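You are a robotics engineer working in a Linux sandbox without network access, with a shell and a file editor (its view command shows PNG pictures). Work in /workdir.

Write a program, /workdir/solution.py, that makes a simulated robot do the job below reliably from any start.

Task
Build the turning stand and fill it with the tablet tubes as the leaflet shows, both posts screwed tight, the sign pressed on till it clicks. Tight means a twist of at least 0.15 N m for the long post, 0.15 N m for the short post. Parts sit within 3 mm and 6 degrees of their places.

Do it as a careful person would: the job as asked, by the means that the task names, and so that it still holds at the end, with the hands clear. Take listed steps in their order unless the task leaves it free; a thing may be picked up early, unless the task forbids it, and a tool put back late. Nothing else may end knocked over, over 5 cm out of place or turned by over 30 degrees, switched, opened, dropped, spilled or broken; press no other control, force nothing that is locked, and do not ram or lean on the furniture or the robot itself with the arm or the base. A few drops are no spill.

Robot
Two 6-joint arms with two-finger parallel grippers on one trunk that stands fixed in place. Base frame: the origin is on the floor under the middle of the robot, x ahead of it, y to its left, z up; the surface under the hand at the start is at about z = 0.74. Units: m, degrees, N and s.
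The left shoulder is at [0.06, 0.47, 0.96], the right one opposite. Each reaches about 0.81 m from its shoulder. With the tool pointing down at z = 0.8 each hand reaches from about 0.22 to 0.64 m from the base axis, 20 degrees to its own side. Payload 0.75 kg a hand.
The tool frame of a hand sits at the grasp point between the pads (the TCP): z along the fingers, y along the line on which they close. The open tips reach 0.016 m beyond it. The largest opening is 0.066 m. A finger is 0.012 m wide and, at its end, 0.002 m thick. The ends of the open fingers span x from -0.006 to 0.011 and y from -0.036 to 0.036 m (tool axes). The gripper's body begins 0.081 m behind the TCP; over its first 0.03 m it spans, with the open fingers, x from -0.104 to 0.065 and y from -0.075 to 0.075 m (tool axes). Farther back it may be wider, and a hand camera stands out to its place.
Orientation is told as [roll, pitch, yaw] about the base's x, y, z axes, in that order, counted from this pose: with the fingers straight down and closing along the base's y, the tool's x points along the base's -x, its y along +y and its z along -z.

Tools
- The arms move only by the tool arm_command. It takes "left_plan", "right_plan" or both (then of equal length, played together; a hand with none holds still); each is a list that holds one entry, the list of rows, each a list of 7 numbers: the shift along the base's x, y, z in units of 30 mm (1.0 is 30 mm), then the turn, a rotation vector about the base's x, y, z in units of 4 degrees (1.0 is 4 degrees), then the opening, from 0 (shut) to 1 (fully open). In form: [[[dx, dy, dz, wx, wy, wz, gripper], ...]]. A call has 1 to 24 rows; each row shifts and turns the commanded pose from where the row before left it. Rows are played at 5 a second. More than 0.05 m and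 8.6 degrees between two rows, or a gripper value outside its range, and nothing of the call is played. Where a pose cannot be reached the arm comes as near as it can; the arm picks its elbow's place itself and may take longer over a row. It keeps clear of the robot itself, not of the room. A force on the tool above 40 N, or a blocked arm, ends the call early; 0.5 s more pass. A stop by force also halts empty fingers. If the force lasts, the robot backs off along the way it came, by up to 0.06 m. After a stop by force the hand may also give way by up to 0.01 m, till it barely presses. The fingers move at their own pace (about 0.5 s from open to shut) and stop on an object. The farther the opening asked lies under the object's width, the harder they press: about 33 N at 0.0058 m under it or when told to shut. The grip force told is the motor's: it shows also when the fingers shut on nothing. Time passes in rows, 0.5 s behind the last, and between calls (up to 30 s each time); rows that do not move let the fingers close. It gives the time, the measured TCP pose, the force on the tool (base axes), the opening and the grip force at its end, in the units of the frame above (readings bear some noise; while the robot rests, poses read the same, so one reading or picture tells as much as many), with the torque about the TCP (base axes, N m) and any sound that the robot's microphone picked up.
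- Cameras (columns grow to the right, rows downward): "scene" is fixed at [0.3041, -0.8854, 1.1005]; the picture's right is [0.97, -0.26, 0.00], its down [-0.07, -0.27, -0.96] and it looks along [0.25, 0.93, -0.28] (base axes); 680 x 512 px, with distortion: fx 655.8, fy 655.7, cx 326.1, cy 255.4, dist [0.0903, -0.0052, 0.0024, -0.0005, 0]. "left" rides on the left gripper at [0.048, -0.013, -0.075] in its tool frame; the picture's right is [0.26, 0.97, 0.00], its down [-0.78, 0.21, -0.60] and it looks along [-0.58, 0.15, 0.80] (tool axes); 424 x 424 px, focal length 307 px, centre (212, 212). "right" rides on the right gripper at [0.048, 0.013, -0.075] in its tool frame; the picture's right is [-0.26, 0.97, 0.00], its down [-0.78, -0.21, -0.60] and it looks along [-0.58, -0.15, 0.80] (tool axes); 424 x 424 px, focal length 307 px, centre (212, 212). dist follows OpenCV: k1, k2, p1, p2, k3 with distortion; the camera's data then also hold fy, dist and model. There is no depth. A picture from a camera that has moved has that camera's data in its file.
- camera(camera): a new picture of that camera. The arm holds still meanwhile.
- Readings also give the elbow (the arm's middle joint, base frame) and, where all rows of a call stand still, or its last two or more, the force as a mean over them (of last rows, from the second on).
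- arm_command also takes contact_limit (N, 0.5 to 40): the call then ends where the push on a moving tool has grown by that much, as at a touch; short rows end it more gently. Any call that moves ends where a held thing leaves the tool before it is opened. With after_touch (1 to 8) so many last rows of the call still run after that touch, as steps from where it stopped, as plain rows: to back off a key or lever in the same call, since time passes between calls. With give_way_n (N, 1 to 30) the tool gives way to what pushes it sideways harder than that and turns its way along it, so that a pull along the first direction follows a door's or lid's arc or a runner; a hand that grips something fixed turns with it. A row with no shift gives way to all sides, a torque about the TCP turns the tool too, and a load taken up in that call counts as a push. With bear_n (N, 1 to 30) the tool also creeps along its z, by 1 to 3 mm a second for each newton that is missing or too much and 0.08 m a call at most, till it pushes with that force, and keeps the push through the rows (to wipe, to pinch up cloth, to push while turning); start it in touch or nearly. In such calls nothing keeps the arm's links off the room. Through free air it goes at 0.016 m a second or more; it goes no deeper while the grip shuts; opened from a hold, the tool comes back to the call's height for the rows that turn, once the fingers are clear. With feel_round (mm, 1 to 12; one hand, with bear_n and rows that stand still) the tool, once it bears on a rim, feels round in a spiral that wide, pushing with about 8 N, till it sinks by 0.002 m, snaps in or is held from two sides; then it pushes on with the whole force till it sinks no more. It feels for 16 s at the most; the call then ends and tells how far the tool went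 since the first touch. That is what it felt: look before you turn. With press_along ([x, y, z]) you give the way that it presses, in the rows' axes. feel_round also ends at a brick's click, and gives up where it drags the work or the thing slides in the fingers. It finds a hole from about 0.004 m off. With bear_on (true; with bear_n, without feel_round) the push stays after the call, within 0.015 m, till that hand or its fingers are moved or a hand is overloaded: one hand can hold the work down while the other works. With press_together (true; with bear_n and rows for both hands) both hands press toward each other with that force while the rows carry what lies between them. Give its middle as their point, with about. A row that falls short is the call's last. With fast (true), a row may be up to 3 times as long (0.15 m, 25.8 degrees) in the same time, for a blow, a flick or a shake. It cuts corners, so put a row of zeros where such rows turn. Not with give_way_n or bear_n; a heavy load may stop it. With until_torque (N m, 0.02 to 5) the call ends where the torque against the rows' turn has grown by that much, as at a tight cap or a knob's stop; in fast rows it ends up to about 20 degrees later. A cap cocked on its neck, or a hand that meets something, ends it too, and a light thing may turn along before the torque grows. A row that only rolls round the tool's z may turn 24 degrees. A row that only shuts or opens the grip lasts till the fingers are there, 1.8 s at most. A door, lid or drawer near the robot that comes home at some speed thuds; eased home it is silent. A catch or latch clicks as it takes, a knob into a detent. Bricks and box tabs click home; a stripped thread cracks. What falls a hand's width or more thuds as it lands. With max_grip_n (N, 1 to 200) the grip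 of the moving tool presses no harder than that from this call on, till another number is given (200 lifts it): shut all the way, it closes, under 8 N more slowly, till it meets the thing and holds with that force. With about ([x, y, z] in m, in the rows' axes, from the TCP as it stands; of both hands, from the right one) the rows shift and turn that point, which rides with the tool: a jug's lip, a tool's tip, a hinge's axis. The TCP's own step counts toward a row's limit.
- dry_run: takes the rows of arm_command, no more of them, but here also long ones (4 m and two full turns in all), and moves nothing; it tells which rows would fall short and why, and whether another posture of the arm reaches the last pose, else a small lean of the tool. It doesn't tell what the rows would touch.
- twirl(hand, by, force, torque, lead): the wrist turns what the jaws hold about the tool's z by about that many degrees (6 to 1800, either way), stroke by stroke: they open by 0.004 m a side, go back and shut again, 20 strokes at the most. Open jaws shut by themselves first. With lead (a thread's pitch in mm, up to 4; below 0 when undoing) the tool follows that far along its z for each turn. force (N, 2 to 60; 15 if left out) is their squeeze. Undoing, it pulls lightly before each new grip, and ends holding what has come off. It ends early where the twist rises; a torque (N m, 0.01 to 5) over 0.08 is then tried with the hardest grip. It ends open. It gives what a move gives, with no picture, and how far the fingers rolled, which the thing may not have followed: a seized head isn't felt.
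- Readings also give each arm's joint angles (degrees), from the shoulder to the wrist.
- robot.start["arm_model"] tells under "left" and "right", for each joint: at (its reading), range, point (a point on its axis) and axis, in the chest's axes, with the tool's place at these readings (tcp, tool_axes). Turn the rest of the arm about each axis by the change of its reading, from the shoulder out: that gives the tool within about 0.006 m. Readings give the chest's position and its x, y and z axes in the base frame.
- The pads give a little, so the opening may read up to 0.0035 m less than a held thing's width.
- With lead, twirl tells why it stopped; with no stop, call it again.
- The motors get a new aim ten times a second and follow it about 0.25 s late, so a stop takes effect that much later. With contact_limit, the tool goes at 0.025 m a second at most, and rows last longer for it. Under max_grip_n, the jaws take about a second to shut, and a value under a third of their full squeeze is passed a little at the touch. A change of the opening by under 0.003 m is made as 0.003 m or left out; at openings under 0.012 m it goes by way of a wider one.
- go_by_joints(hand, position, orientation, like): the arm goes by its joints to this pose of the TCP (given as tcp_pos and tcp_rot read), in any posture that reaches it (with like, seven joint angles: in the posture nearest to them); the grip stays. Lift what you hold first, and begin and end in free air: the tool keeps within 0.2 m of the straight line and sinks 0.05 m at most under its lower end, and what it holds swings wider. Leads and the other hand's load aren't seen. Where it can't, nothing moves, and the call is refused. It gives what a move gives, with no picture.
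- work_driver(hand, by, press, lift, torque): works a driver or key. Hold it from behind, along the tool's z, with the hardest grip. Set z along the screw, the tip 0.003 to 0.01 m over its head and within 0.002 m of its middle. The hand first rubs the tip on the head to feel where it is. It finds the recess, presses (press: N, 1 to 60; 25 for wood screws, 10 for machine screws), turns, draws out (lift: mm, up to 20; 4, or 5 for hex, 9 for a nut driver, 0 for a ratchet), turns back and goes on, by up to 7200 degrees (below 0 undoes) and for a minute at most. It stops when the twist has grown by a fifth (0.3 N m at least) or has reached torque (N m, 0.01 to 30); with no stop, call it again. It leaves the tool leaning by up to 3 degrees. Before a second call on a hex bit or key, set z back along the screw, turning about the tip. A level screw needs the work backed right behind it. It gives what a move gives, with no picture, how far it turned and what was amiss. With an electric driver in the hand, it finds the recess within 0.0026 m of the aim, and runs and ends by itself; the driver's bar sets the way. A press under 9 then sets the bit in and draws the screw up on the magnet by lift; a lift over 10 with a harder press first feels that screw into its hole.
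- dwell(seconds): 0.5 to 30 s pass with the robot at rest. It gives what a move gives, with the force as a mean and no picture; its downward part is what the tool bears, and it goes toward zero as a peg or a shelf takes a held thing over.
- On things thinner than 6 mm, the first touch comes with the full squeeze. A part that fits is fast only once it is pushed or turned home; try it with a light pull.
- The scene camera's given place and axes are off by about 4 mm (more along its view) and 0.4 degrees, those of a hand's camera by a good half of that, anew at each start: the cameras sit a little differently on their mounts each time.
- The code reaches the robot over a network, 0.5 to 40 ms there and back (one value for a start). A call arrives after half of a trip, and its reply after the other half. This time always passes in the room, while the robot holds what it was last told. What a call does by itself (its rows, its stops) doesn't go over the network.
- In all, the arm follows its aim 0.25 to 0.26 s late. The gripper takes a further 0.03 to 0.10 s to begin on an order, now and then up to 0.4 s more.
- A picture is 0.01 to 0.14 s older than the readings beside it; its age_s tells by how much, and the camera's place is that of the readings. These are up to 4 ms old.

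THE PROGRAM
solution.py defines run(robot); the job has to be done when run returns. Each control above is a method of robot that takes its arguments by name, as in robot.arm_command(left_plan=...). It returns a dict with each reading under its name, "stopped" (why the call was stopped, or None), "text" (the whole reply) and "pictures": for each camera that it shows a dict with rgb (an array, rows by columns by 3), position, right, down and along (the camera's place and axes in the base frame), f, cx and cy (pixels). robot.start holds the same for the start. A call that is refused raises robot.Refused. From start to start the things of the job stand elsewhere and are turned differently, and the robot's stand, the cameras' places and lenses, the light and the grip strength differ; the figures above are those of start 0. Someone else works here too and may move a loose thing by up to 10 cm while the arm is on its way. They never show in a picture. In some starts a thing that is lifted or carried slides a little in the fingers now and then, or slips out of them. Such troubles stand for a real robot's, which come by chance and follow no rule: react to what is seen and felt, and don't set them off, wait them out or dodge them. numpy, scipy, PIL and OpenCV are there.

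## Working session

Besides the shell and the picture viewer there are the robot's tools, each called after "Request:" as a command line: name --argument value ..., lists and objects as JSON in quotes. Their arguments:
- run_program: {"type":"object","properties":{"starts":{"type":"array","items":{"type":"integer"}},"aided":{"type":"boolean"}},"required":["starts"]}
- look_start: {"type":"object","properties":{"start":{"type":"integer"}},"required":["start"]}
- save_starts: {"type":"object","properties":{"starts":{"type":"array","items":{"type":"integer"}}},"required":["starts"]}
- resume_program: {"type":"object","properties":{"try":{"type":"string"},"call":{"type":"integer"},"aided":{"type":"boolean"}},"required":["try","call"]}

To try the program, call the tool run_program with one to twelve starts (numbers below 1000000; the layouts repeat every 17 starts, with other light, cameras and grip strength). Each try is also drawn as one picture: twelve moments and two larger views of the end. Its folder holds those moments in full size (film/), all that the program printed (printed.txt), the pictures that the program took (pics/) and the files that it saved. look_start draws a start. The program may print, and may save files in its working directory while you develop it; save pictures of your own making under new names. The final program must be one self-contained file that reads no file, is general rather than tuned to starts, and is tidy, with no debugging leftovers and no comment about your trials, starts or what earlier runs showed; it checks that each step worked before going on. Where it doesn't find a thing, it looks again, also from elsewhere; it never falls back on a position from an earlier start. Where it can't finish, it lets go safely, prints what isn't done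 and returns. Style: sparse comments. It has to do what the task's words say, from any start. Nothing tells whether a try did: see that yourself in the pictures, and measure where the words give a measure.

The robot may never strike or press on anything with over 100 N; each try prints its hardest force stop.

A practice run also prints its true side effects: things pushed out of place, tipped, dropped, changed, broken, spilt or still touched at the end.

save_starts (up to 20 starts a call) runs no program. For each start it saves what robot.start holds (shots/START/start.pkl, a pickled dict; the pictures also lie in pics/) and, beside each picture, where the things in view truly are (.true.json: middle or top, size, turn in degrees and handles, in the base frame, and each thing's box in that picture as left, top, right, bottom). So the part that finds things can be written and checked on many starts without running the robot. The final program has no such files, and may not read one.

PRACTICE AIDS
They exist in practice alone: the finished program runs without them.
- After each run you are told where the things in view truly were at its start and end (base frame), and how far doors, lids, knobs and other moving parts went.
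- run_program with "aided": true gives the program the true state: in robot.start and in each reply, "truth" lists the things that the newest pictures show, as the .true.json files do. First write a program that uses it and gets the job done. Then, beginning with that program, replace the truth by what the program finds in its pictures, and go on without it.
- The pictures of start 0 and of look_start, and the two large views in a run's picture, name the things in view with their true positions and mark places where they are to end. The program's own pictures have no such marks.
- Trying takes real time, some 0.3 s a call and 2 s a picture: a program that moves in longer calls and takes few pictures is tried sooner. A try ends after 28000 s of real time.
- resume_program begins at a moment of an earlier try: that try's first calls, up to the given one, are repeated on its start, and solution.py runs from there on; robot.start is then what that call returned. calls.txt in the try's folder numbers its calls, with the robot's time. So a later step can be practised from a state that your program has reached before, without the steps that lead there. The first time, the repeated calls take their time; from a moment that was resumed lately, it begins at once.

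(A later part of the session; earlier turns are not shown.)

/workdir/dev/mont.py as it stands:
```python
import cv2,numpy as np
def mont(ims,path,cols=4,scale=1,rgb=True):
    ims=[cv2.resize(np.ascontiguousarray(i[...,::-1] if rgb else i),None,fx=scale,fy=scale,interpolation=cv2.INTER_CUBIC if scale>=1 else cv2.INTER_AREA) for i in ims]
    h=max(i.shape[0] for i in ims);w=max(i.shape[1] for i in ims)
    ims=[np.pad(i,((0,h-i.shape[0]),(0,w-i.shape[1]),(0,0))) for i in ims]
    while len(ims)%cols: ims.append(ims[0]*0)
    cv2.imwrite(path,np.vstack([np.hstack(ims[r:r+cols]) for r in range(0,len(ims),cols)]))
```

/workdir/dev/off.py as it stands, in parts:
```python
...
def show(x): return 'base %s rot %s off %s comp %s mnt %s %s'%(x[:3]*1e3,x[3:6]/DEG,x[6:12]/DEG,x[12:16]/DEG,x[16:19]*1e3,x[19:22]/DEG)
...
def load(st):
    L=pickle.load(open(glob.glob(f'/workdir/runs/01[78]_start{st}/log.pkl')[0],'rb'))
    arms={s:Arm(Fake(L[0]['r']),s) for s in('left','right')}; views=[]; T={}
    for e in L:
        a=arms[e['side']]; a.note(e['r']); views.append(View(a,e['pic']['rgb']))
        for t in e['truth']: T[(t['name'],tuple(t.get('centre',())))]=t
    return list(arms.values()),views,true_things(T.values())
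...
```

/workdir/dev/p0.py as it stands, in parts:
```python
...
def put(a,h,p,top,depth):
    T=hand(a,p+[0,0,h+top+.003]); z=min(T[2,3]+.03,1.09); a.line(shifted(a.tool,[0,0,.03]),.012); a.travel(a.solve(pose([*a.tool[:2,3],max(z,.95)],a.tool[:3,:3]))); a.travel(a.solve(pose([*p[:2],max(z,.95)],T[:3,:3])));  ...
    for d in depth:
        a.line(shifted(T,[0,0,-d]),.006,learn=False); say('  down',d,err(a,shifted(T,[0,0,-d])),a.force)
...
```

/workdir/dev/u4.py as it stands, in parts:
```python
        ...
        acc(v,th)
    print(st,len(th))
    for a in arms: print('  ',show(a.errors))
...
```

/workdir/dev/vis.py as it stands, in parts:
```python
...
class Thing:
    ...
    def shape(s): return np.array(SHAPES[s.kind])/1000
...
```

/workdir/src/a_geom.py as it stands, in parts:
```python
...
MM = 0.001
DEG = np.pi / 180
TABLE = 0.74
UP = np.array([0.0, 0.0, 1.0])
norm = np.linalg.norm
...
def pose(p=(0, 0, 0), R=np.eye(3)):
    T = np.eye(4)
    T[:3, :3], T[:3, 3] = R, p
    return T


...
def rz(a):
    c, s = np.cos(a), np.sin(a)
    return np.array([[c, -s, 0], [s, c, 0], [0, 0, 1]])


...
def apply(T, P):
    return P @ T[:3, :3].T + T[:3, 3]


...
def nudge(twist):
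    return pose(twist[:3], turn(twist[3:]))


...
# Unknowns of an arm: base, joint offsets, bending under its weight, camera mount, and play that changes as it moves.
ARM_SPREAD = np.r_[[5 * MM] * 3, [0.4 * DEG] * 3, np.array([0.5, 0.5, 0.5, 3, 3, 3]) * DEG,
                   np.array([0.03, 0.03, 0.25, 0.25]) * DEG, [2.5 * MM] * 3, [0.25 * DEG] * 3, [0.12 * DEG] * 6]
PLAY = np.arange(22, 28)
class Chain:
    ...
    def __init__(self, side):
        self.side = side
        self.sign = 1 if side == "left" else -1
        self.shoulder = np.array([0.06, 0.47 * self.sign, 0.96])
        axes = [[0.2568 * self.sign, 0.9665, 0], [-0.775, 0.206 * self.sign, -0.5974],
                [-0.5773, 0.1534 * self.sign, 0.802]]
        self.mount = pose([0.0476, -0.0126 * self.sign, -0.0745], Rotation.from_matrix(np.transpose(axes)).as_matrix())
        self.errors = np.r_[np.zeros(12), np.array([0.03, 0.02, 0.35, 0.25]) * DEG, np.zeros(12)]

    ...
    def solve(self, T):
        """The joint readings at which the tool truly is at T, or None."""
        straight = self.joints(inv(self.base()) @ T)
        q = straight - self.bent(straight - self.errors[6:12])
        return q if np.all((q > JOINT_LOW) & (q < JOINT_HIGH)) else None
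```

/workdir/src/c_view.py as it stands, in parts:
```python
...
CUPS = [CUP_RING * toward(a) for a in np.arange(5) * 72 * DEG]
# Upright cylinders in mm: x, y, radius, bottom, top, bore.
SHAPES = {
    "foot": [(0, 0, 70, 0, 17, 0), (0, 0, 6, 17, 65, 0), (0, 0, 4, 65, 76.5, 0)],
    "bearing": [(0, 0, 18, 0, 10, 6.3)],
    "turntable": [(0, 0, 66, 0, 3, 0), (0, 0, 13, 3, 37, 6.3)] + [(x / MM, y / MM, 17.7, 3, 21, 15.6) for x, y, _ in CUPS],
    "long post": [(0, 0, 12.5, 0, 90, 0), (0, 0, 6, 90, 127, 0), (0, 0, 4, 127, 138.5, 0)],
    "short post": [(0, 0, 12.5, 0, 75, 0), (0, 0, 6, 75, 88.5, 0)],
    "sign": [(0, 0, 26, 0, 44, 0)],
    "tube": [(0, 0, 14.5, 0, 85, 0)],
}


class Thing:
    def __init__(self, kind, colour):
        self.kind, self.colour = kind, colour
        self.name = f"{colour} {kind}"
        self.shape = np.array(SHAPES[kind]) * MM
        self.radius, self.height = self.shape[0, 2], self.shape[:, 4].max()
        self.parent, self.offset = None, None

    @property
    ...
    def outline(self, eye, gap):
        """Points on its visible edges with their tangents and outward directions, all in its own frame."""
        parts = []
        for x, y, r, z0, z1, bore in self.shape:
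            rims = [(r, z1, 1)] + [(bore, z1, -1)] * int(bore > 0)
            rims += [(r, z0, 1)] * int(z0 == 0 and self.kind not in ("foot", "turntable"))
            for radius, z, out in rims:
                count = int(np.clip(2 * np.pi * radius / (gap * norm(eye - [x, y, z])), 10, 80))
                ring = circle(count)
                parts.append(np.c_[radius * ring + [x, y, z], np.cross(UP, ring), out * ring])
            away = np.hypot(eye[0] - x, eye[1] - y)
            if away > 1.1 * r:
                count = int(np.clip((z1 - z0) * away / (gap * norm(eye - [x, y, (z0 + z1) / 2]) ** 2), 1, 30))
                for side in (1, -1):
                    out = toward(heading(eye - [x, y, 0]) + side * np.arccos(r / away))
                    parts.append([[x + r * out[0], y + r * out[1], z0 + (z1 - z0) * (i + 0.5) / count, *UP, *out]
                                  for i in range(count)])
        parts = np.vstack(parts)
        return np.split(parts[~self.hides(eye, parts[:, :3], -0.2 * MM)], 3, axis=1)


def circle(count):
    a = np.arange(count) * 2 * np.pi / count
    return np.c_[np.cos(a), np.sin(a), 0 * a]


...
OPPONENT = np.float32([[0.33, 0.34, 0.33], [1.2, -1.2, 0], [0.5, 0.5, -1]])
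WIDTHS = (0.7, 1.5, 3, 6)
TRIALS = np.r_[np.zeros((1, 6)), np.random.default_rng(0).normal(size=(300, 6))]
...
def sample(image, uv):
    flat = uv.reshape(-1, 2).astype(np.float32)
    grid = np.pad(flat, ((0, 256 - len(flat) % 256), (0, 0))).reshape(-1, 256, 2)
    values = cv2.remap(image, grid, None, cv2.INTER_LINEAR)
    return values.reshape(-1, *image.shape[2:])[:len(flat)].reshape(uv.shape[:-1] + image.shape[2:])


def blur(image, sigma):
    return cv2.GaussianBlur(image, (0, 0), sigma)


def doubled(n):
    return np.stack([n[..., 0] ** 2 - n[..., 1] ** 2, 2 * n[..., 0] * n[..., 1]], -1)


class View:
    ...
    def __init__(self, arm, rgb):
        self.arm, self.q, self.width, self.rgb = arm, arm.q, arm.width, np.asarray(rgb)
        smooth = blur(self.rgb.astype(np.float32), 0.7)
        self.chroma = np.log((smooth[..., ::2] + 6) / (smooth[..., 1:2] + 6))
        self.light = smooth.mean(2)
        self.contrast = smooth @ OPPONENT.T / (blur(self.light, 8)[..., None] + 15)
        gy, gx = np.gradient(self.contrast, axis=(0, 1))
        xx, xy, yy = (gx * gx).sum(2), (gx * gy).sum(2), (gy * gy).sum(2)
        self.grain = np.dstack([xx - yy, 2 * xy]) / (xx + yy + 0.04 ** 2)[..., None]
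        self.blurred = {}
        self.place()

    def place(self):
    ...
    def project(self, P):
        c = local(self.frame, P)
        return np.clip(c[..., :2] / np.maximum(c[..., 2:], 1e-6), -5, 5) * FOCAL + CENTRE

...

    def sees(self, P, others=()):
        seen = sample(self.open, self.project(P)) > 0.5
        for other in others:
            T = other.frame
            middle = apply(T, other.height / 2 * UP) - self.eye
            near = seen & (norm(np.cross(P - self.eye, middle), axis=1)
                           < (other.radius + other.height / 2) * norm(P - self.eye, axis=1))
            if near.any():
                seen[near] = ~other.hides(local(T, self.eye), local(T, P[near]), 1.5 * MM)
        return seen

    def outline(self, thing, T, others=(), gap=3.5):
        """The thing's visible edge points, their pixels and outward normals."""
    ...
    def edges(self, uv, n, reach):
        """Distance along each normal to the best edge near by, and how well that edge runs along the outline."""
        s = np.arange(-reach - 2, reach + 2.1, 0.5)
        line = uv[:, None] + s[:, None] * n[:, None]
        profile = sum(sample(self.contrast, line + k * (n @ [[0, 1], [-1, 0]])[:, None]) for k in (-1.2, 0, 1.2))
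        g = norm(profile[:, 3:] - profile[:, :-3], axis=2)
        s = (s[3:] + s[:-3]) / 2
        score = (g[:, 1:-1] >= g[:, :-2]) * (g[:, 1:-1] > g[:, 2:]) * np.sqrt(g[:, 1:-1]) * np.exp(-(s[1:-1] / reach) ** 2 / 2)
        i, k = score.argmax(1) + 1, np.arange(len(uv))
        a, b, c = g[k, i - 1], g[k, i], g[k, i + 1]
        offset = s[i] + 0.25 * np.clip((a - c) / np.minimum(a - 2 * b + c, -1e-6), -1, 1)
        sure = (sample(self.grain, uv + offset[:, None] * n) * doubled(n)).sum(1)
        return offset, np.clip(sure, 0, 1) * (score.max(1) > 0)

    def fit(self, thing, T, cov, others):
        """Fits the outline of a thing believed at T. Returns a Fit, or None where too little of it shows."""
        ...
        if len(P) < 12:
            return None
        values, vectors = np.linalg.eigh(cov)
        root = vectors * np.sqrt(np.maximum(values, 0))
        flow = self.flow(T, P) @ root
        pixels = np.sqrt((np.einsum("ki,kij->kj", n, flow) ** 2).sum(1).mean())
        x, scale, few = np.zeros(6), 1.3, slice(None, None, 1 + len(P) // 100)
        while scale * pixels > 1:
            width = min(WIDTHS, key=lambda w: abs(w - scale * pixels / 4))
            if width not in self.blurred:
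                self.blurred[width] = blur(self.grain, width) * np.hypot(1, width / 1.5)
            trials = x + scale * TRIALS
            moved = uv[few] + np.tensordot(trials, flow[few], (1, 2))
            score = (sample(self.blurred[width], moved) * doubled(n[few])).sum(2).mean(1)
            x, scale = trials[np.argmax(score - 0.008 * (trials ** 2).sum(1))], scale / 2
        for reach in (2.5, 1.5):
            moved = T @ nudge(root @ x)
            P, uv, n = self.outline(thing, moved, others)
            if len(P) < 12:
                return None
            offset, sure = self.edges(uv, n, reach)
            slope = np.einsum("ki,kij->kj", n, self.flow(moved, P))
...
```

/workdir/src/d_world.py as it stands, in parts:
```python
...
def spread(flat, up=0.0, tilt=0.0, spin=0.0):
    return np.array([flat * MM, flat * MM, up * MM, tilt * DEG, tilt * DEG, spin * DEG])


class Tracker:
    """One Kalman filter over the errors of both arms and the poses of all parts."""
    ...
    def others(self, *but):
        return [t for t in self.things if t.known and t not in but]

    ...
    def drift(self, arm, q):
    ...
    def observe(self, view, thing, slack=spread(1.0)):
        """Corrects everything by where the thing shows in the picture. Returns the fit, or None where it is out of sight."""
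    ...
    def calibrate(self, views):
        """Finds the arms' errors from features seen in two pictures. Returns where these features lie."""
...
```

View /workdir/v/a.png

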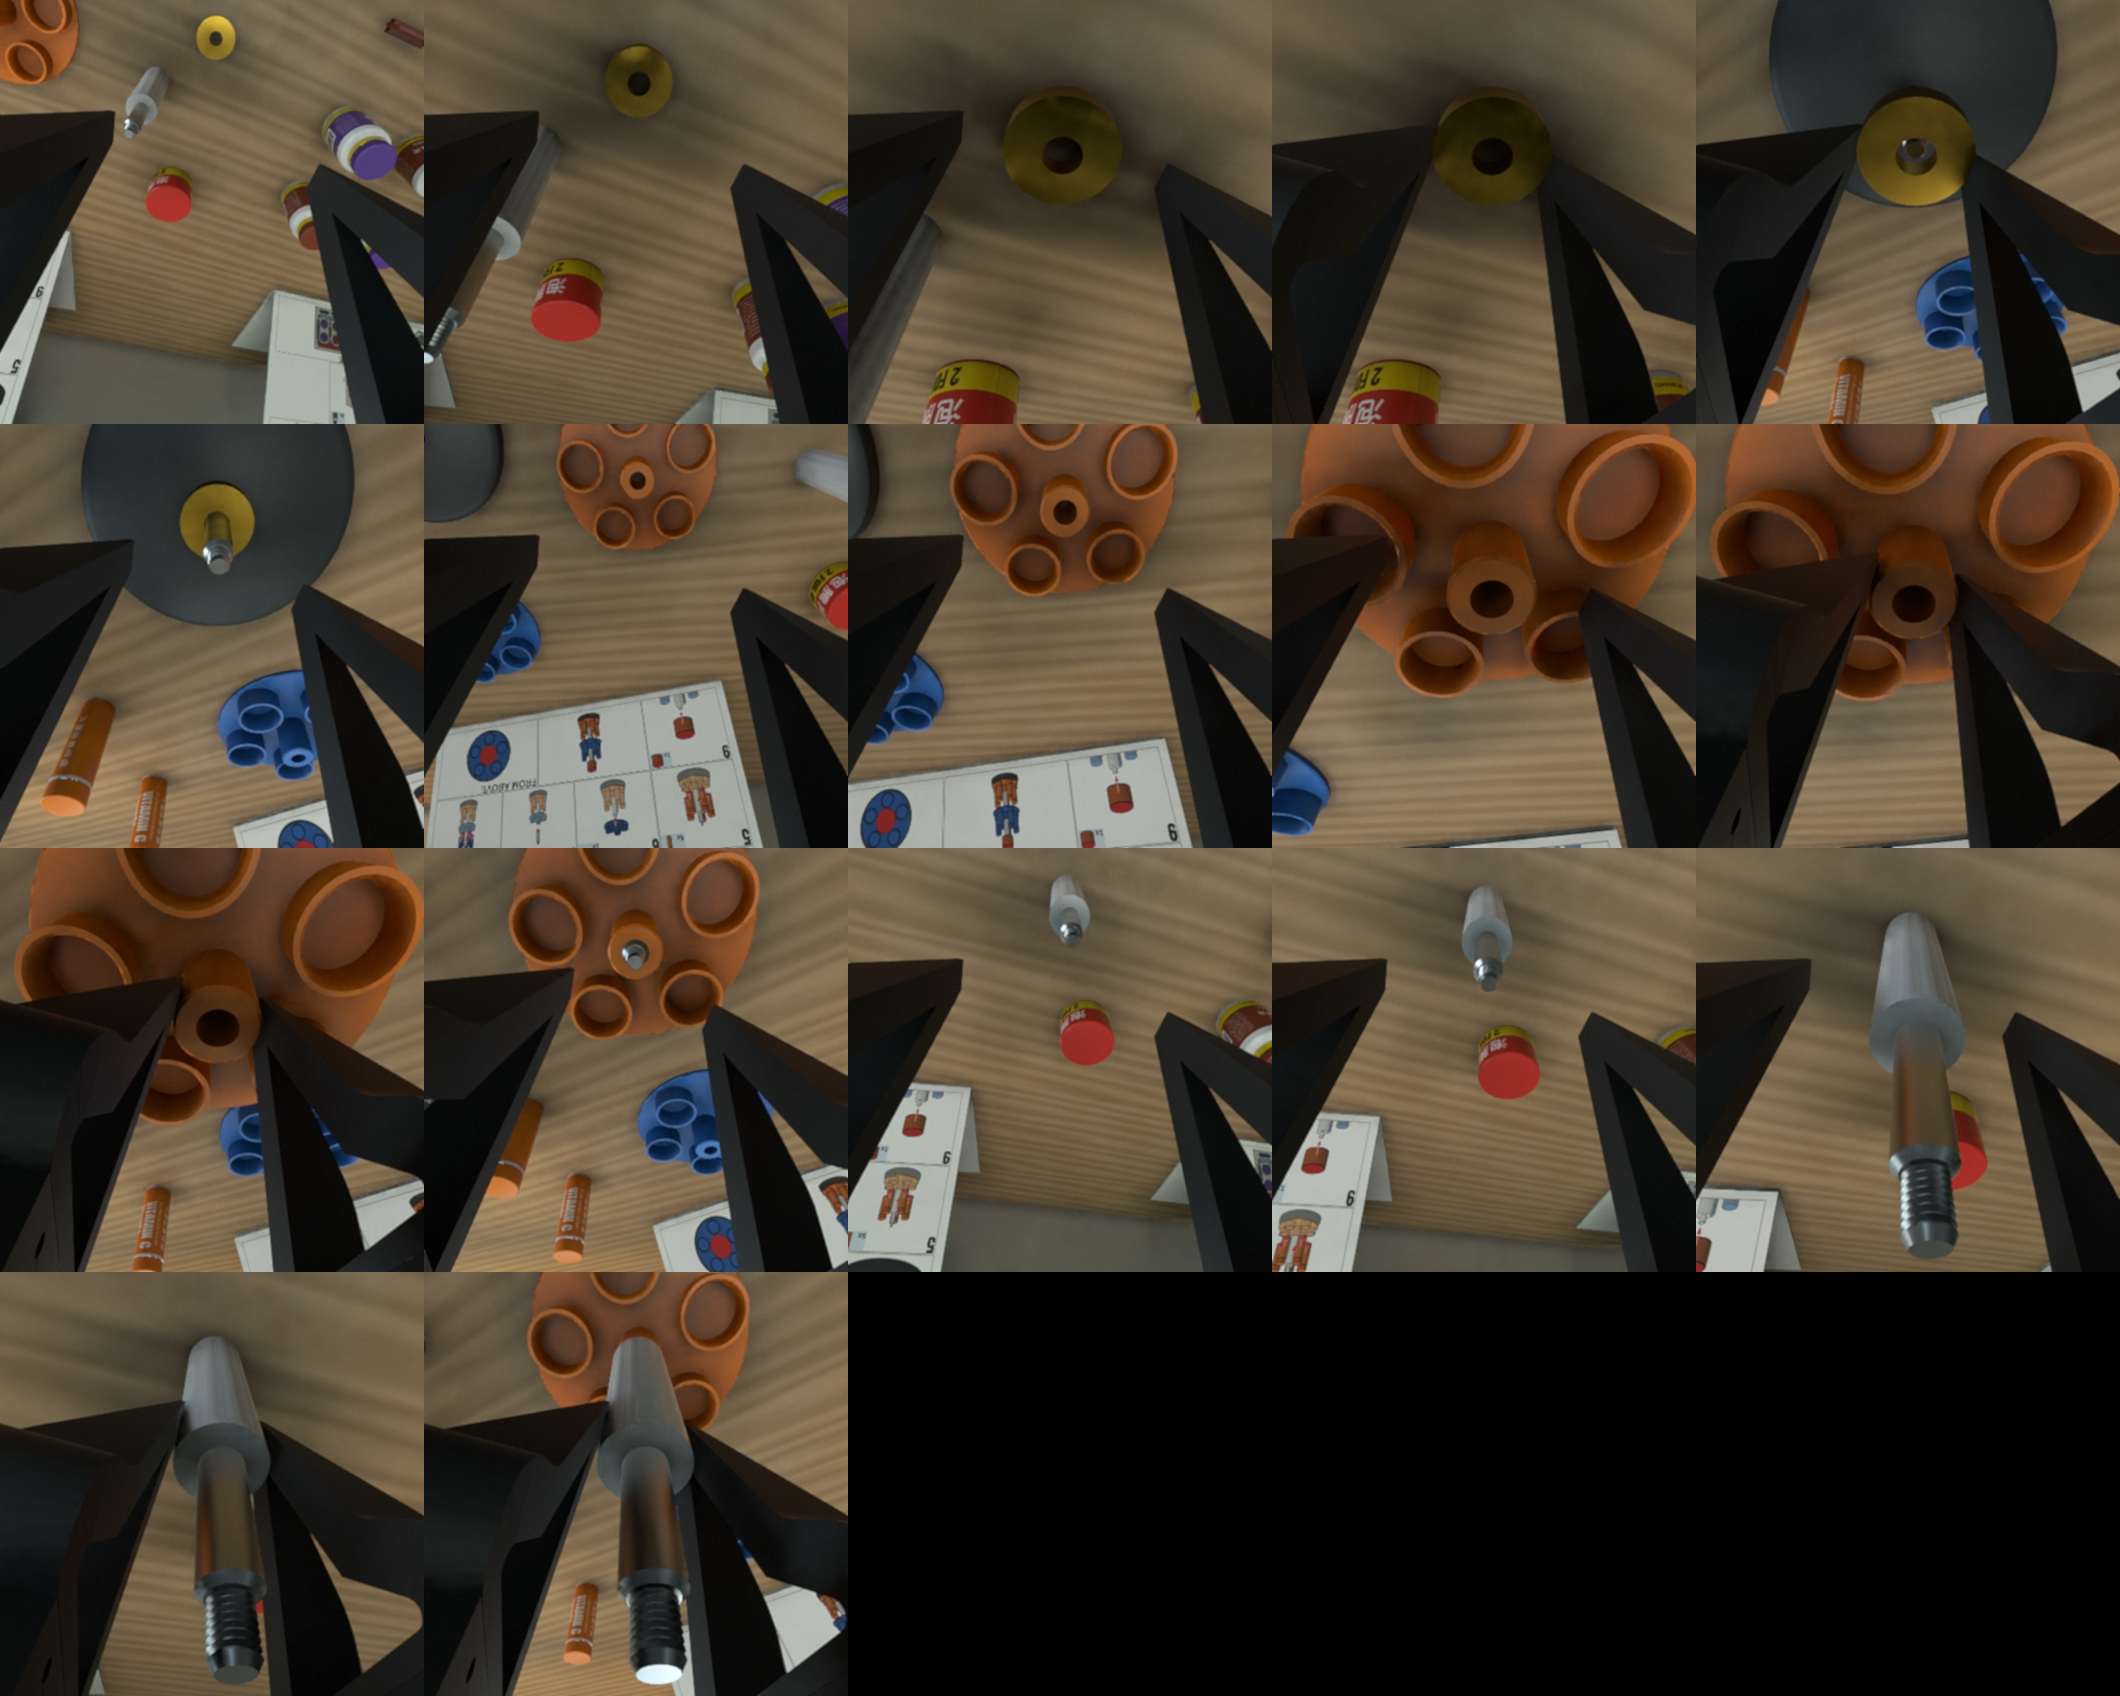

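```bash
cd /workdir && cp src/c_view.py /tmp/c_old.py && python3 - <<'E'
s=open('src/c_view.py').read()
s=s.replace('''        self.contrast = smooth @ OPPONENT.T / (blur(self.light, 8)[..., None] + 15)
        gy, gx = np.gradient(self.contrast, axis=(0, 1))
''','''        self.linear = smooth ** 2.2
        gy, gx = np.gradient(smooth @ OPPONENT.T / (blur(self.light, 8)[..., None] + 15), axis=(0, 1))
''').replace('''        profile = sum(sample(self.contrast, line + k * (n @ [[0, 1], [-1, 0]])[:, None]) for k in (-1.2, 0, 1.2))
''','''        profile = sum(sample(self.linear, line + k * (n @ [[0, 1], [-1, 0]])[:, None]) for k in (-1.2, 0, 1.2))
        profile = profile / np.sqrt(profile.mean(1, keepdims=True) + 1000) @ OPPONENT.T
''').replace('(0, 0, 70, 0, 17, 0), (0, 0, 6, 17, 65, 0)','(0, 0, 70, 0, 15, 0), (0, 0, 6, 18, 65, 0)')
open('src/c_view.py','w').write(s)
E
cd dev; sed -i 's/    print(st,len(th))/    Z.append([a.errors for a in arms])/; /for a in arms: print/d; s/^NN=120/NN=120;Z=[]/' u4.py; cat >> u4.py <<'E'
Z=np.array(Z)
for i in (0,1): print(show(Z[:,i].mean(0))); print(show(Z[:,i].std(0)))
E
python3 u4.py | awk '{printf "%s | ", $0} NR%4==0||/base/{print ""}'
```

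```text
bearing0 bot r -0.65 +- 0.07 | bearing0 bot z -0.57 +- 0.16 | bearing0 side r -0.23 +- 0.09 | bearing0 top bore -0.04 +- 0.07 | 
bearing0 top r -0.24 +- 0.07 | bearing0 top z 0.10 +- 0.11 | foot0 side r 1.12 +- 0.08 | foot0 top r 1.11 +- 0.05 | 
foot0 top z -0.51 +- 0.09 | foot1 side r 0.90 +- 0.05 | foot1 top r 0.37 +- 0.06 | foot1 top z -0.37 +- 0.13 | 
foot2 side r 0.96 +- 0.09 | foot2 top r 0.15 +- 0.06 | foot2 top z 0.18 +- 0.12 | long post0 bot r -0.06 +- 0.06 | 
long post0 bot z -0.64 +- 0.16 | long post0 side r 0.03 +- 0.05 | long post0 top r 0.19 +- 0.04 | long post0 top z 0.19 +- 0.10 | 
long post1 side r 0.16 +- 0.04 | long post1 top r 0.18 +- 0.04 | long post1 top z -0.31 +- 0.13 | long post2 side r 0.33 +- 0.08 | 
long post2 top r -0.38 +- 0.04 | long post2 top z -0.09 +- 0.12 | px black -0.83 +- 0.04 | px blue 0.02 +- 0.01 | 
px brass 0.10 +- 0.05 | px orange -0.03 +- 0.01 | px white -0.27 +- 0.03 | ring 0.22 +- 0.01 | 
short post0 bot r 0.09 +- 0.07 | short post0 bot z -0.35 +- 0.18 | short post0 side r 0.02 +- 0.05 | short post0 top r 0.21 +- 0.04 | 
short post0 top z 0.01 +- 0.11 | short post1 side r 0.31 +- 0.09 | short post1 top r -0.05 +- 0.05 | short post1 top z -0.42 +- 0.12 | 
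tube0 bot r -0.20 +- 0.02 | tube0 bot z 2.15 +- 0.09 | tube0 side r -0.18 +- 0.02 | tube0 top r -0.36 +- 0.01 | 
tube0 top z -0.05 +- 0.08 | turntable0 side r -0.10 +- 0.06 | turntable0 top r 0.06 +- 0.02 | turntable0 top z 0.36 +- 0.09 | 
turntable1 side r -0.37 +- 0.04 | turntable1 top bore -0.20 +- 0.03 | turntable1 top r -0.59 +- 0.03 | turntable1 top z -0.23 +- 0.09 | 
turntable2 side r 0.13 +- 0.03 | turntable2 top bore 0.19 +- 0.02 | turntable2 top r -0.09 +- 0.02 | turntable2 top z 0.01 +- 0.09 | 
base [ 0.22 -0.81  1.73] rot [ 0.13  0.13 -0.08] off [-0.13 -0.18 -0.04  0.74 -0.05  0.34] comp [ 0.01  0.02  0.24  0.22] mnt [-0.55  0.79  0.32] [ 0.06  0.05 -0.00] | 
base [ 5.19  2.21  0.98] rot [ 0.16  0.25  0.26] off [ 0.41  0.24  0.27  2.28  1.52  1.97] comp [ 0.01  0.00  0.08  0.07] mnt [ 2.05  1.49  2.33] [ 0.12  0.13  0.02] | 
base [ 1.17  0.95  2.41] rot [-0.19  0.09  0.01] off [ 0.01 -0.15 -0.07 -0.33  0.35 -0.16] comp [ 0.01  0.02  0.20  0.25] mnt [ 0.12 -0.53 -0.30] [-0.03  0.15  0.00] | 
base [ 3.58  2.26  1.25] rot [ 0.19  0.27  0.26] off [ 0.40  0.19  0.20  2.24  0.90  2.52] comp [ 0.01  0.00  0.09  0.08] mnt [ 1.81  1.22  1.70] [ 0.17  0.10  0.02] | 
```

```bash
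cd /workdir && python3 - <<'E'
s=open('src/c_view.py').read()
a=s.index('SHAPES = {'); b=s.index('class Thing')
s=s[:a]+'''SHAPES = {
    "foot": [(0, 0, 70.2, 0, 14.5, 0), (0, 0, 6.1, 18, 64.6, 0), (0, 0, 3.8, 64.6, 76.5, 0)],
    "bearing": [(0, 0, 17.8, 0, 10, 6.3)],
    "turntable": [(0, 0, 66, 0, 3.2, 0), (0, 0, 12.6, 3.2, 37, 6.2)] + [(x / MM, y / MM, 17.6, 3.2, 21, 15.7) for x, y, _ in CUPS],
    "long post": [(0, 0, 12.4, 0, 90, 0), (0, 0, 5.9, 90, 126.7, 0), (0, 0, 3.8, 126.7, 138, 0)],
    "short post": [(0, 0, 12.4, 0, 75, 0), (0, 0, 5.9, 75, 88, 0)],
    "sign": [(0, 0, 26, 0, 44, 0)],
    "tube": [(0, 0, 14.2, 2, 85, 0)],
}


'''+s[b:]
s=s.replace('int(z0 == 0 and','int(z0 < 3 * MM and')
open('src/c_view.py','w').write(s)
s=open('src/a_geom.py').read()
s=s.replace('''np.r_[[5 * MM] * 3, [0.4 * DEG] * 3, np.array([0.5, 0.5, 0.5, 3, 3, 3]) * DEG,
                   np.array([0.03, 0.03, 0.25, 0.25]) * DEG''','''np.r_[np.array([5, 4, 2.5]) * MM, [0.4 * DEG] * 3, np.array([0.5, 0.5, 0.5, 3, 3, 3]) * DEG,
                   np.array([0.02, 0.02, 0.15, 0.15]) * DEG''').replace('[0.03, 0.02, 0.35, 0.25]','[0.01, 0.02, 0.23, 0.23]')
open('src/a_geom.py','w').write(s)
E
cd dev; python3 u4.py | awk '{printf "%s | ", $0} NR%6==0||/base/{print ""}' | sed 's/ +- [0-9.]*//g'
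cat > u6.py <<'E'
from off import *
import collections
S=collections.defaultdict(list)
def face(t):
    x,y,r,z0,z1,b=t.shape[0]; return circle(16)*r*.75+z1*UP
for st in range(17,34):
    arms,views,T=load(st); th=[Thing(k,c) for k,c,p,y in T]; w=Tracker(arms,th); P=w.calibrate(views)
    for t,(k,c,p,yaw) in zip(th,T): w.put(t,None,pose(p,rz((yaw+54)*DEG)),spread(.4,0,0,1))
    G=np.stack(np.meshgrid(np.arange(.27,.7,.01),np.arange(-.55,.55,.01),[TABLE]),-1).reshape(-1,3)
    ref={a:np.median(np.vstack([sample(v.chroma,v.project(G[v.sees(G)])) for v in views if v.arm is a]),0) for a in arms}
    print(st,[r for r in ref.values()],end='')
    for v in views:
        w.drift(v.arm,v.q); v.place()
        for t in sorted(th,key=lambda t:-t.radius): w.observe(v,t)
        L=np.median(sample(v.light,v.project(G[v.sees(G)])))
        for t in th:
            P=apply(t.frame,face(t)); P=P[v.sees(P,w.others(t))]
            if len(P)>8: uv=v.project(P); S[t.name].append([*(np.median(sample(v.chroma,uv),0)-ref[v.arm]),np.log(np.median(sample(v.light,uv))/L),st])
print()
for k,s in S.items():
    s=np.array(s); print(k,len(s),*np.percentile(s[:,:3],[0,5,50,95,100],axis=0).T)
    m=np.array([np.median(s[s[:,3]==st,:3],0) for st in range(17,34)]); print('     per start',m.min(0),m.max(0))
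E
python3 u6.py
```

```text
bearing0 bot r -0.56 | bearing0 bot z -0.85 | bearing0 side r -0.05 | bearing0 top bore -0.04 | bearing0 top r -0.06 | bearing0 top z -0.10 | 
foot0 side r 0.92 | foot0 top r 0.93 | foot0 top z -0.23 | foot1 side r 0.79 | foot1 top r 0.29 | foot1 top z -0.13 | 
foot2 side r 0.98 | foot2 top r 0.17 | foot2 top z 0.28 | long post0 bot r 0.03 | long post0 bot z -0.83 | long post0 side r 0.10 | 
long post0 top r 0.27 | long post0 top z -0.07 | long post1 side r 0.23 | long post1 top r 0.24 | long post1 top z -0.37 | long post2 side r 0.32 | 
long post2 top r -0.29 | long post2 top z 0.15 | px black -0.82 | px blue 0.04 | px brass 0.11 | px orange -0.02 | 
px white -0.25 | ring 0.24 | short post0 bot r 0.16 | short post0 bot z -0.54 | short post0 side r 0.08 | short post0 top r 0.29 | 
short post0 top z -0.22 | short post1 side r 0.34 | short post1 top r -0.05 | short post1 top z -0.24 | tube0 bot r 0.10 | tube0 bot z 0.28 | 
tube0 side r 0.07 | tube0 top r -0.08 | tube0 top z -0.17 | turntable0 side r -0.14 | turntable0 top r 0.04 | turntable0 top z 0.01 | 
turntable1 side r -0.06 | turntable1 top bore -0.09 | turntable1 top r -0.25 | turntable1 top z -0.39 | turntable2 side r 0.16 | turntable2 top bore 0.19 | 
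turntable2 top r -0.16 | turntable2 top z -0.37 | base [-0.02 -0.80  0.83] rot [ 0.06  0.09 -0.08] off [-0.12 -0.14 -0.06  0.74 -0.04  0.35] comp [ 0.01  0.02  0.19  0.22] mnt [-0.57  0.70  0.11] [ 0.04  0.05 -0.00] | 
base [ 5.26  2.16  0.87] rot [ 0.16  0.24  0.26] off [ 0.41  0.23  0.29  2.27  1.51  1.97] comp [ 0.01  0.00  0.04  0.03] mnt [ 2.08  1.47  2.37] [ 0.12  0.12  0.02] | 
base [ 1.36  0.99  1.14] rot [-0.11 -0.07  0.02] off [ 0.03 -0.05 -0.04 -0.34  0.36 -0.14] comp [ 0.01  0.02  0.16  0.22] mnt [ 0.26 -0.43 -0.52] [-0.01  0.11  0.00] | 
base [ 3.64  2.16  0.85] rot [ 0.18  0.25  0.26] off [ 0.41  0.20  0.22  2.24  0.90  2.51] comp [ 0.01  0.00  0.05  0.03] mnt [ 1.74  1.25  1.58] [ 0.17  0.11  0.02] | 
17 [array([ 0.19, -0.28], dtype=float32), array([ 0.16, -0.28], dtype=float32)]18 [array([ 0.10, -0.23], dtype=float32), array([ 0.12, -0.24], dtype=float32)]19 [array([ 0.19, -0.28], dtype=float32), array([ 0.17, -0.28], dtype=float32)]20 [array([ 0.16, -0.22], dtype=float32), array([ 0.14, -0.23], dtype=float32)]21 [array([ 0.16, -0.20], dtype=float32), array([ 0.17, -0.19], dtype=float32)]22 [array([ 0.16, -0.25], dtype=float32), array([ 0.16, -0.27], dtype=float32)]23 [array([ 0.12, -0.26], dtype=float32), array([ 0.16, -0.31], dtype=float32)]24 [array([ 0.18, -0.23], dtype=float32), array([ 0.14, -0.23], dtype=float32)]25 [array([ 0.22, -0.31], dtype=float32), array([ 0.14, -0.28], dtype=float32)]26 [array([ 0.16, -0.24], dtype=float32), array([ 0.19, -0.24], dtype=float32)]27 [array([ 0.15, -0.24], dtype=float32), array([ 0.18, -0.25], dtype=float32)]28 [array([ 0.16, -0.25], dtype=float32), array([ 0.12, -0.21], dtype=float32)]29 [array([ 0.17, -0.22], dtype=float32), array([ 0.19, -0.25], dtype=float32)]30 [array([ 0.17, -0.21], dtype=float32), array([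 0.16, -0.21], dtype=float32)]31 [array([ 0.13, -0.22], dtype=float32), array([ 0.14, -0.21], dtype=float32)]32 [array([ 0.13, -0.21], dtype=float32), array([ 0.08, -0.18], dtype=float32)]33 [array([ 0.12, -0.27], dtype=float32), array([ 0.19, -0.31], dtype=float32)]
orange turntable 127 [ 0.20  0.25  0.39  0.50  0.53] [-1.10 -0.93 -0.35 -0.03  0.02] [-0.66 -0.52 -0.24 -0.08  0.06]
     per start [ 0.31 -0.48 -0.32] [ 0.42 -0.12 -0.13]
blue turntable 168 [-0.96 -0.91 -0.75 -0.45 -0.36] [ 0.51  0.62  0.75  0.81  0.84] [-0.68 -0.59 -0.34 -0.11 -0.01]
     per start [-0.82  0.70 -0.41] [-0.57  0.78 -0.24]
orange tube 510 [-0.02  0.24  0.35  0.39  0.40] [-0.88 -0.74 -0.49 -0.24 -0.07] [-0.34 -0.04  0.17  0.29  0.38]
     per start [ 0.24 -0.72  0.08] [ 0.38 -0.40  0.26]
blue tube 547 [-0.85 -0.79 -0.68 -0.53 -0.41] [ 0.46  0.63  0.70  0.75  0.78] [-0.58 -0.10  0.08  0.20  0.30]
     per start [-0.77  0.66  0.00] [-0.61  0.73  0.13]
black foot 134 [-0.25 -0.23 -0.21 -0.19 -0.17] [ 0.24  0.26  0.28  0.30  0.32] [-0.84 -0.78 -0.62 -0.42 -0.33]
     per start [-0.24  0.26 -0.79] [-0.19  0.30 -0.46]
white long post 120 [-0.20 -0.20 -0.18 -0.16 -0.12] [ 0.21  0.22  0.24  0.26  0.27] [ 0.06  0.25  0.48  0.62  0.67]
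     per start [-0.20  0.23  0.25] [-0.14  0.26  0.57]
brass bearing 90 [-0.17 -0.13  0.07  0.10  0.15] [-0.84 -0.81 -0.72 -0.30  0.16] [-1.20 -0.80 -0.19  0.69  0.84]
     per start [-0.06 -0.78 -0.58] [ 0.08 -0.62  0.37]
white short post 81 [-0.23 -0.21 -0.19 -0.16 -0.12] [ 0.20  0.22  0.24  0.27  0.27] [-0.03  0.26  0.53  0.67  0.74]
     per start [-0.21  0.22  0.33] [-0.12  0.27  0.65]
```

```bash
cd /workdir && python3 - <<'E'
s=open('src/c_view.py').read()
s=s.replace('''WIDTHS = (0.7''','''# Lower and upper bounds on log(red / green) and log(blue / green).
GREY = (-0.15, -0.11), (0.09, 0.16)
COLOURS = {"orange": ((0.33, -2), (0.8, -0.2)), "blue": ((-2, 0.2), (-0.2, 2)), "red": ((0.65, -0.3), (3, 0.3)),
           "brass": ((-0.05, -2), (0.35, -0.5)), "black": GREY, "white": GREY}
WIDTHS = (0.7''').replace('''    def sees(self''','''    def shows(self, colour):
        return (cv2.inRange(self.chroma, *COLOURS[colour]) > 0) * self.open

    def sees(self''')
open('src/c_view.py','w').write(s)
open('src/e_find.py','w').write('''

# ---------------------------------------------------------------- finding parts

CELL = 3 * MM
GRID = np.stack(np.meshgrid(np.arange(0.2, 0.82, CELL), np.arange(-0.68, 0.68, CELL), TABLE, indexing="ij"), -1)[:, :, 0]


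def likely_places(thing, views, count):
    """Poses at which most pictures show the thing's colour on its face but not around it."""
    hits, seen = 0, 0.5
    for view in views:
        both = sample(np.dstack([view.shows(thing.colour), view.open]), view.project(GRID + thing.shape[0, 4] * UP))
        hits, seen = hits + both[..., 0], seen + both[..., 1]
    reach = int((thing.radius + 15 * MM) / CELL)
    distance = CELL * np.hypot(*np.mgrid[-reach:reach + 1, -reach:reach + 1])
    face, around = distance < thing.radius, (distance > thing.radius + CELL) & (distance <= reach * CELL)
    score = cv2.filter2D(hits / seen, -1, face / face.sum() - 0.8 * around / around.sum())
    peaks = (score == ndimage.maximum_filter(score, reach)) & (score > 0.22)
    return [pose(p) for p in GRID[peaks][np.argsort(-score[peaks])[:count]]]


def examine(thing, T, views, others):
    """Fits the thing near T to the pictures. Returns how well it matches, and the pose."""
    face = apply(T, 0.7 * thing.radius * circle(8) + thing.shape[0, 4] * UP)
    views = sorted((v for v in views if v.sees(face, others).mean() > 0.6), key=lambda v: norm(v.eye - T[:3, 3]))[:5]
    if thing.kind == "turntable":
        def along_edges(T):
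            outlines = [(v, *v.outline(thing, T)) for v in views]
            return sum((sample(v.smeared(3), uv) * doubled(n)).sum() for v, _, uv, n in outlines)
        T = max((T @ pose(R=rz(a * DEG)) for a in range(0, 72, 8)), key=along_edges)
    spin = thing.kind == "turntable"
    for unsure in (spread(4, 0, 0, 6 * spin), spread(1.5, 0, 0, 2 * spin)):
        cov = np.diag(unsure ** 2)
        fits = list(filter(None, (view.fit(thing, T, cov, others) for view in views)))
        if not fits:
            return 0, T
        info, pull = (sum(getattr(f, name) * f.match ** 2 for f in fits) for name in ("info", "pull"))
        T = T @ nudge(cov @ np.linalg.solve(np.eye(6) + info @ cov, pull))
    return sum(f.match for f in fits) / (len(fits) + 0.3), T
''')
s=open('src/c_view.py').read()
s=s.replace('''            width = min(WIDTHS, key=lambda w: abs(w - scale * pixels / 4))
            if width not in self.blurred:
                self.blurred[width] = blur(self.grain, width) * np.hypot(1, width / 1.5)
''','''            grain = self.smeared(min(WIDTHS, key=lambda w: abs(w - scale * pixels / 4)))
''').replace('sample(self.blurred[width], moved)','sample(grain, moved)').replace('''    def shows(self''','''    def smeared(self, width):
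        if width not in self.blurred:
            self.blurred[width] = blur(self.grain, width) * float(np.hypot(1, width / 1.5))
        return self.blurred[width]

    def shows(self''')
open('src/c_view.py','w').write(s)
E
cd dev; cat > u7.py <<'E'
from off import *
KINDS=[('foot','black',1),('turntable','orange',1),('turntable','blue',1),('tube','orange',5),('tube','blue',5),('sign','red',1),('long post','white',1),('short post','white',1),('bearing','brass',1)]
for st in map(int,sys.argv[1:]):
    arms,views,T=load(st); w=Tracker(arms,[]); P=w.calibrate(views); t0=time.time(); out=[]
    for k,c,n in KINDS:
        t=Thing(k,c); R=[examine(t,X,views,[]) for X in likely_places(t,views,n+4)]
        tr=[p for kk,cc,p,y in T if (kk,cc)==(k,c)]
        good=[s for s,X in R if any(norm(X[:3,3]-p)<.008 for p in tr)]; bad=[s for s,X in R if not any(norm(X[:3,3]-p)<.008 for p in tr)]
        out.append('%s %s%2.0f/%s'%(k[:5],'' if len(good)>=len(tr) else '!!',100*min(good or [0]),','.join('%.0f'%(100*b) for b in sorted(bad)[::-1][:2])))
    print(st,'%.1fs'%(time.time()-t0),' | '.join(out))
E
python3 u7.py $(seq 17 33)
```

```text
17 4.4s foot 65/13,12 | turnt 70/10,10 | turnt 66/ | tube 74/24,22 | tube 81/25,21 | sign  0/72,28 | long  55/33,17 | short 62/45,16 | beari 81/33,23
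18 3.8s foot 72/14,14 | turnt 70/ | turnt 62/ | tube 75/25,20 | tube 78/21,18 | sign  0/81,23 | long  57/31,14 | short 57/39,15 | beari 78/
19 2.9s foot 66/20,17 | turnt 67/11,10 | turnt 67/12 | tube 72/19,18 | tube 76/20 | sign  0/82,24 | long  68/15,13 | short 63/53,16 | beari 83/
20 2.8s foot 68/16,14 | turnt 71/11,10 | turnt 67/ | tube 75/18,16 | tube 76/32,23 | sign  0/79,22 | long  63/31,16 | short 65/42,15 | beari 73/29,19
21 4.8s foot 64/16,8 | turnt 63/8,7 | turnt 64/ | tube 69/18,14 | tube 77/24,21 | sign  0/78,31 | long  65/14,13 | short 58/51,18 | beari 81/29,19
22 4.4s foot 72/16,15 | turnt 70/ | turnt 67/ | tube !!73/65,10 | tube !!78/82,80 | sign  0/71,25 | long  62/12,12 | short 67/50,15 | beari 75/
23 4.2s foot !! 0/68,12 | turnt !! 0/69,8 | turnt !! 0/66 | tube !! 0/83,82 | tube !! 0/87,84 | sign  0/78,25 | long  !! 0/56,32 | short !! 0/62,39 | beari !! 0/81,22
24 2.8s foot 70/17,11 | turnt 70/10,9 | turnt 68/14 | tube 73/17,14 | tube 78/27,21 | sign  0/82,32 | long  67/28,18 | short 69/54,22 | beari 76/31,29
25 2.8s foot 69/17,15 | turnt 67/15,13 | turnt 64/ | tube 76/23,22 | tube 71/23,10 | sign  0/78,37 | long  61/26,15 | short 62/49,18 | beari 80/11
26 3.0s foot !! 0/76,18 | turnt !! 0/72,11 | turnt !! 0/68,17 | tube !! 0/82,82 | tube !! 0/87,83 | sign  0/84,24 | long  !! 0/65,33 | short !! 0/58,54 | beari !! 0/81,22
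27 2.8s foot 70/15,12 | turnt 67/12,9 | turnt 61/ | tube 71/17,17 | tube 83/28,20 | sign  0/78,20 | long  61/35,12 | short 68/43,13 | beari 81/26,17
28 3.0s foot 76/16,16 | turnt 67/ | turnt !! 0/68 | tube !!79/84,25 | tube !!79/82,23 | sign  0/78,28 | long  59/17,14 | short !! 0/65,39 | beari !! 0/83,18
29 3.1s foot 69/13,13 | turnt 70/14,12 | turnt 63/ | tube 72/19,17 | tube 79/27,21 | sign  0/72,29 | long  60/33,18 | short 60/51,12 | beari 70/
30 3.7s foot 71/16,13 | turnt 73/12,10 | turnt 69/ | tube 76/17,17 | tube 75/19,17 | sign  0/76,24 | long  57/14,12 | short !! 0/70,41 | beari 81/32,21
31 3.7s foot 75/15,13 | turnt 73/12,11 | turnt 67/ | tube 75/30,21 | tube 82/28,24 | sign  0/80,21 | long  65/35,14 | short 60/47,12 | beari 82/32,30
32 3.4s foot 71/19,14 | turnt 67/ | turnt 61/14 | tube 76/17,15 | tube 76/23 | sign  0/78,27 | long  58/25,12 | short 55/59,14 | beari 74/13
33 4.2s foot 73/11,11 | turnt 78/10,9 | turnt 74/ | tube 73/23,22 | tube 75/31,28 | sign  0/78,25 | long  62/14,8 | short 67/51,7 | beari 84/28,23
```

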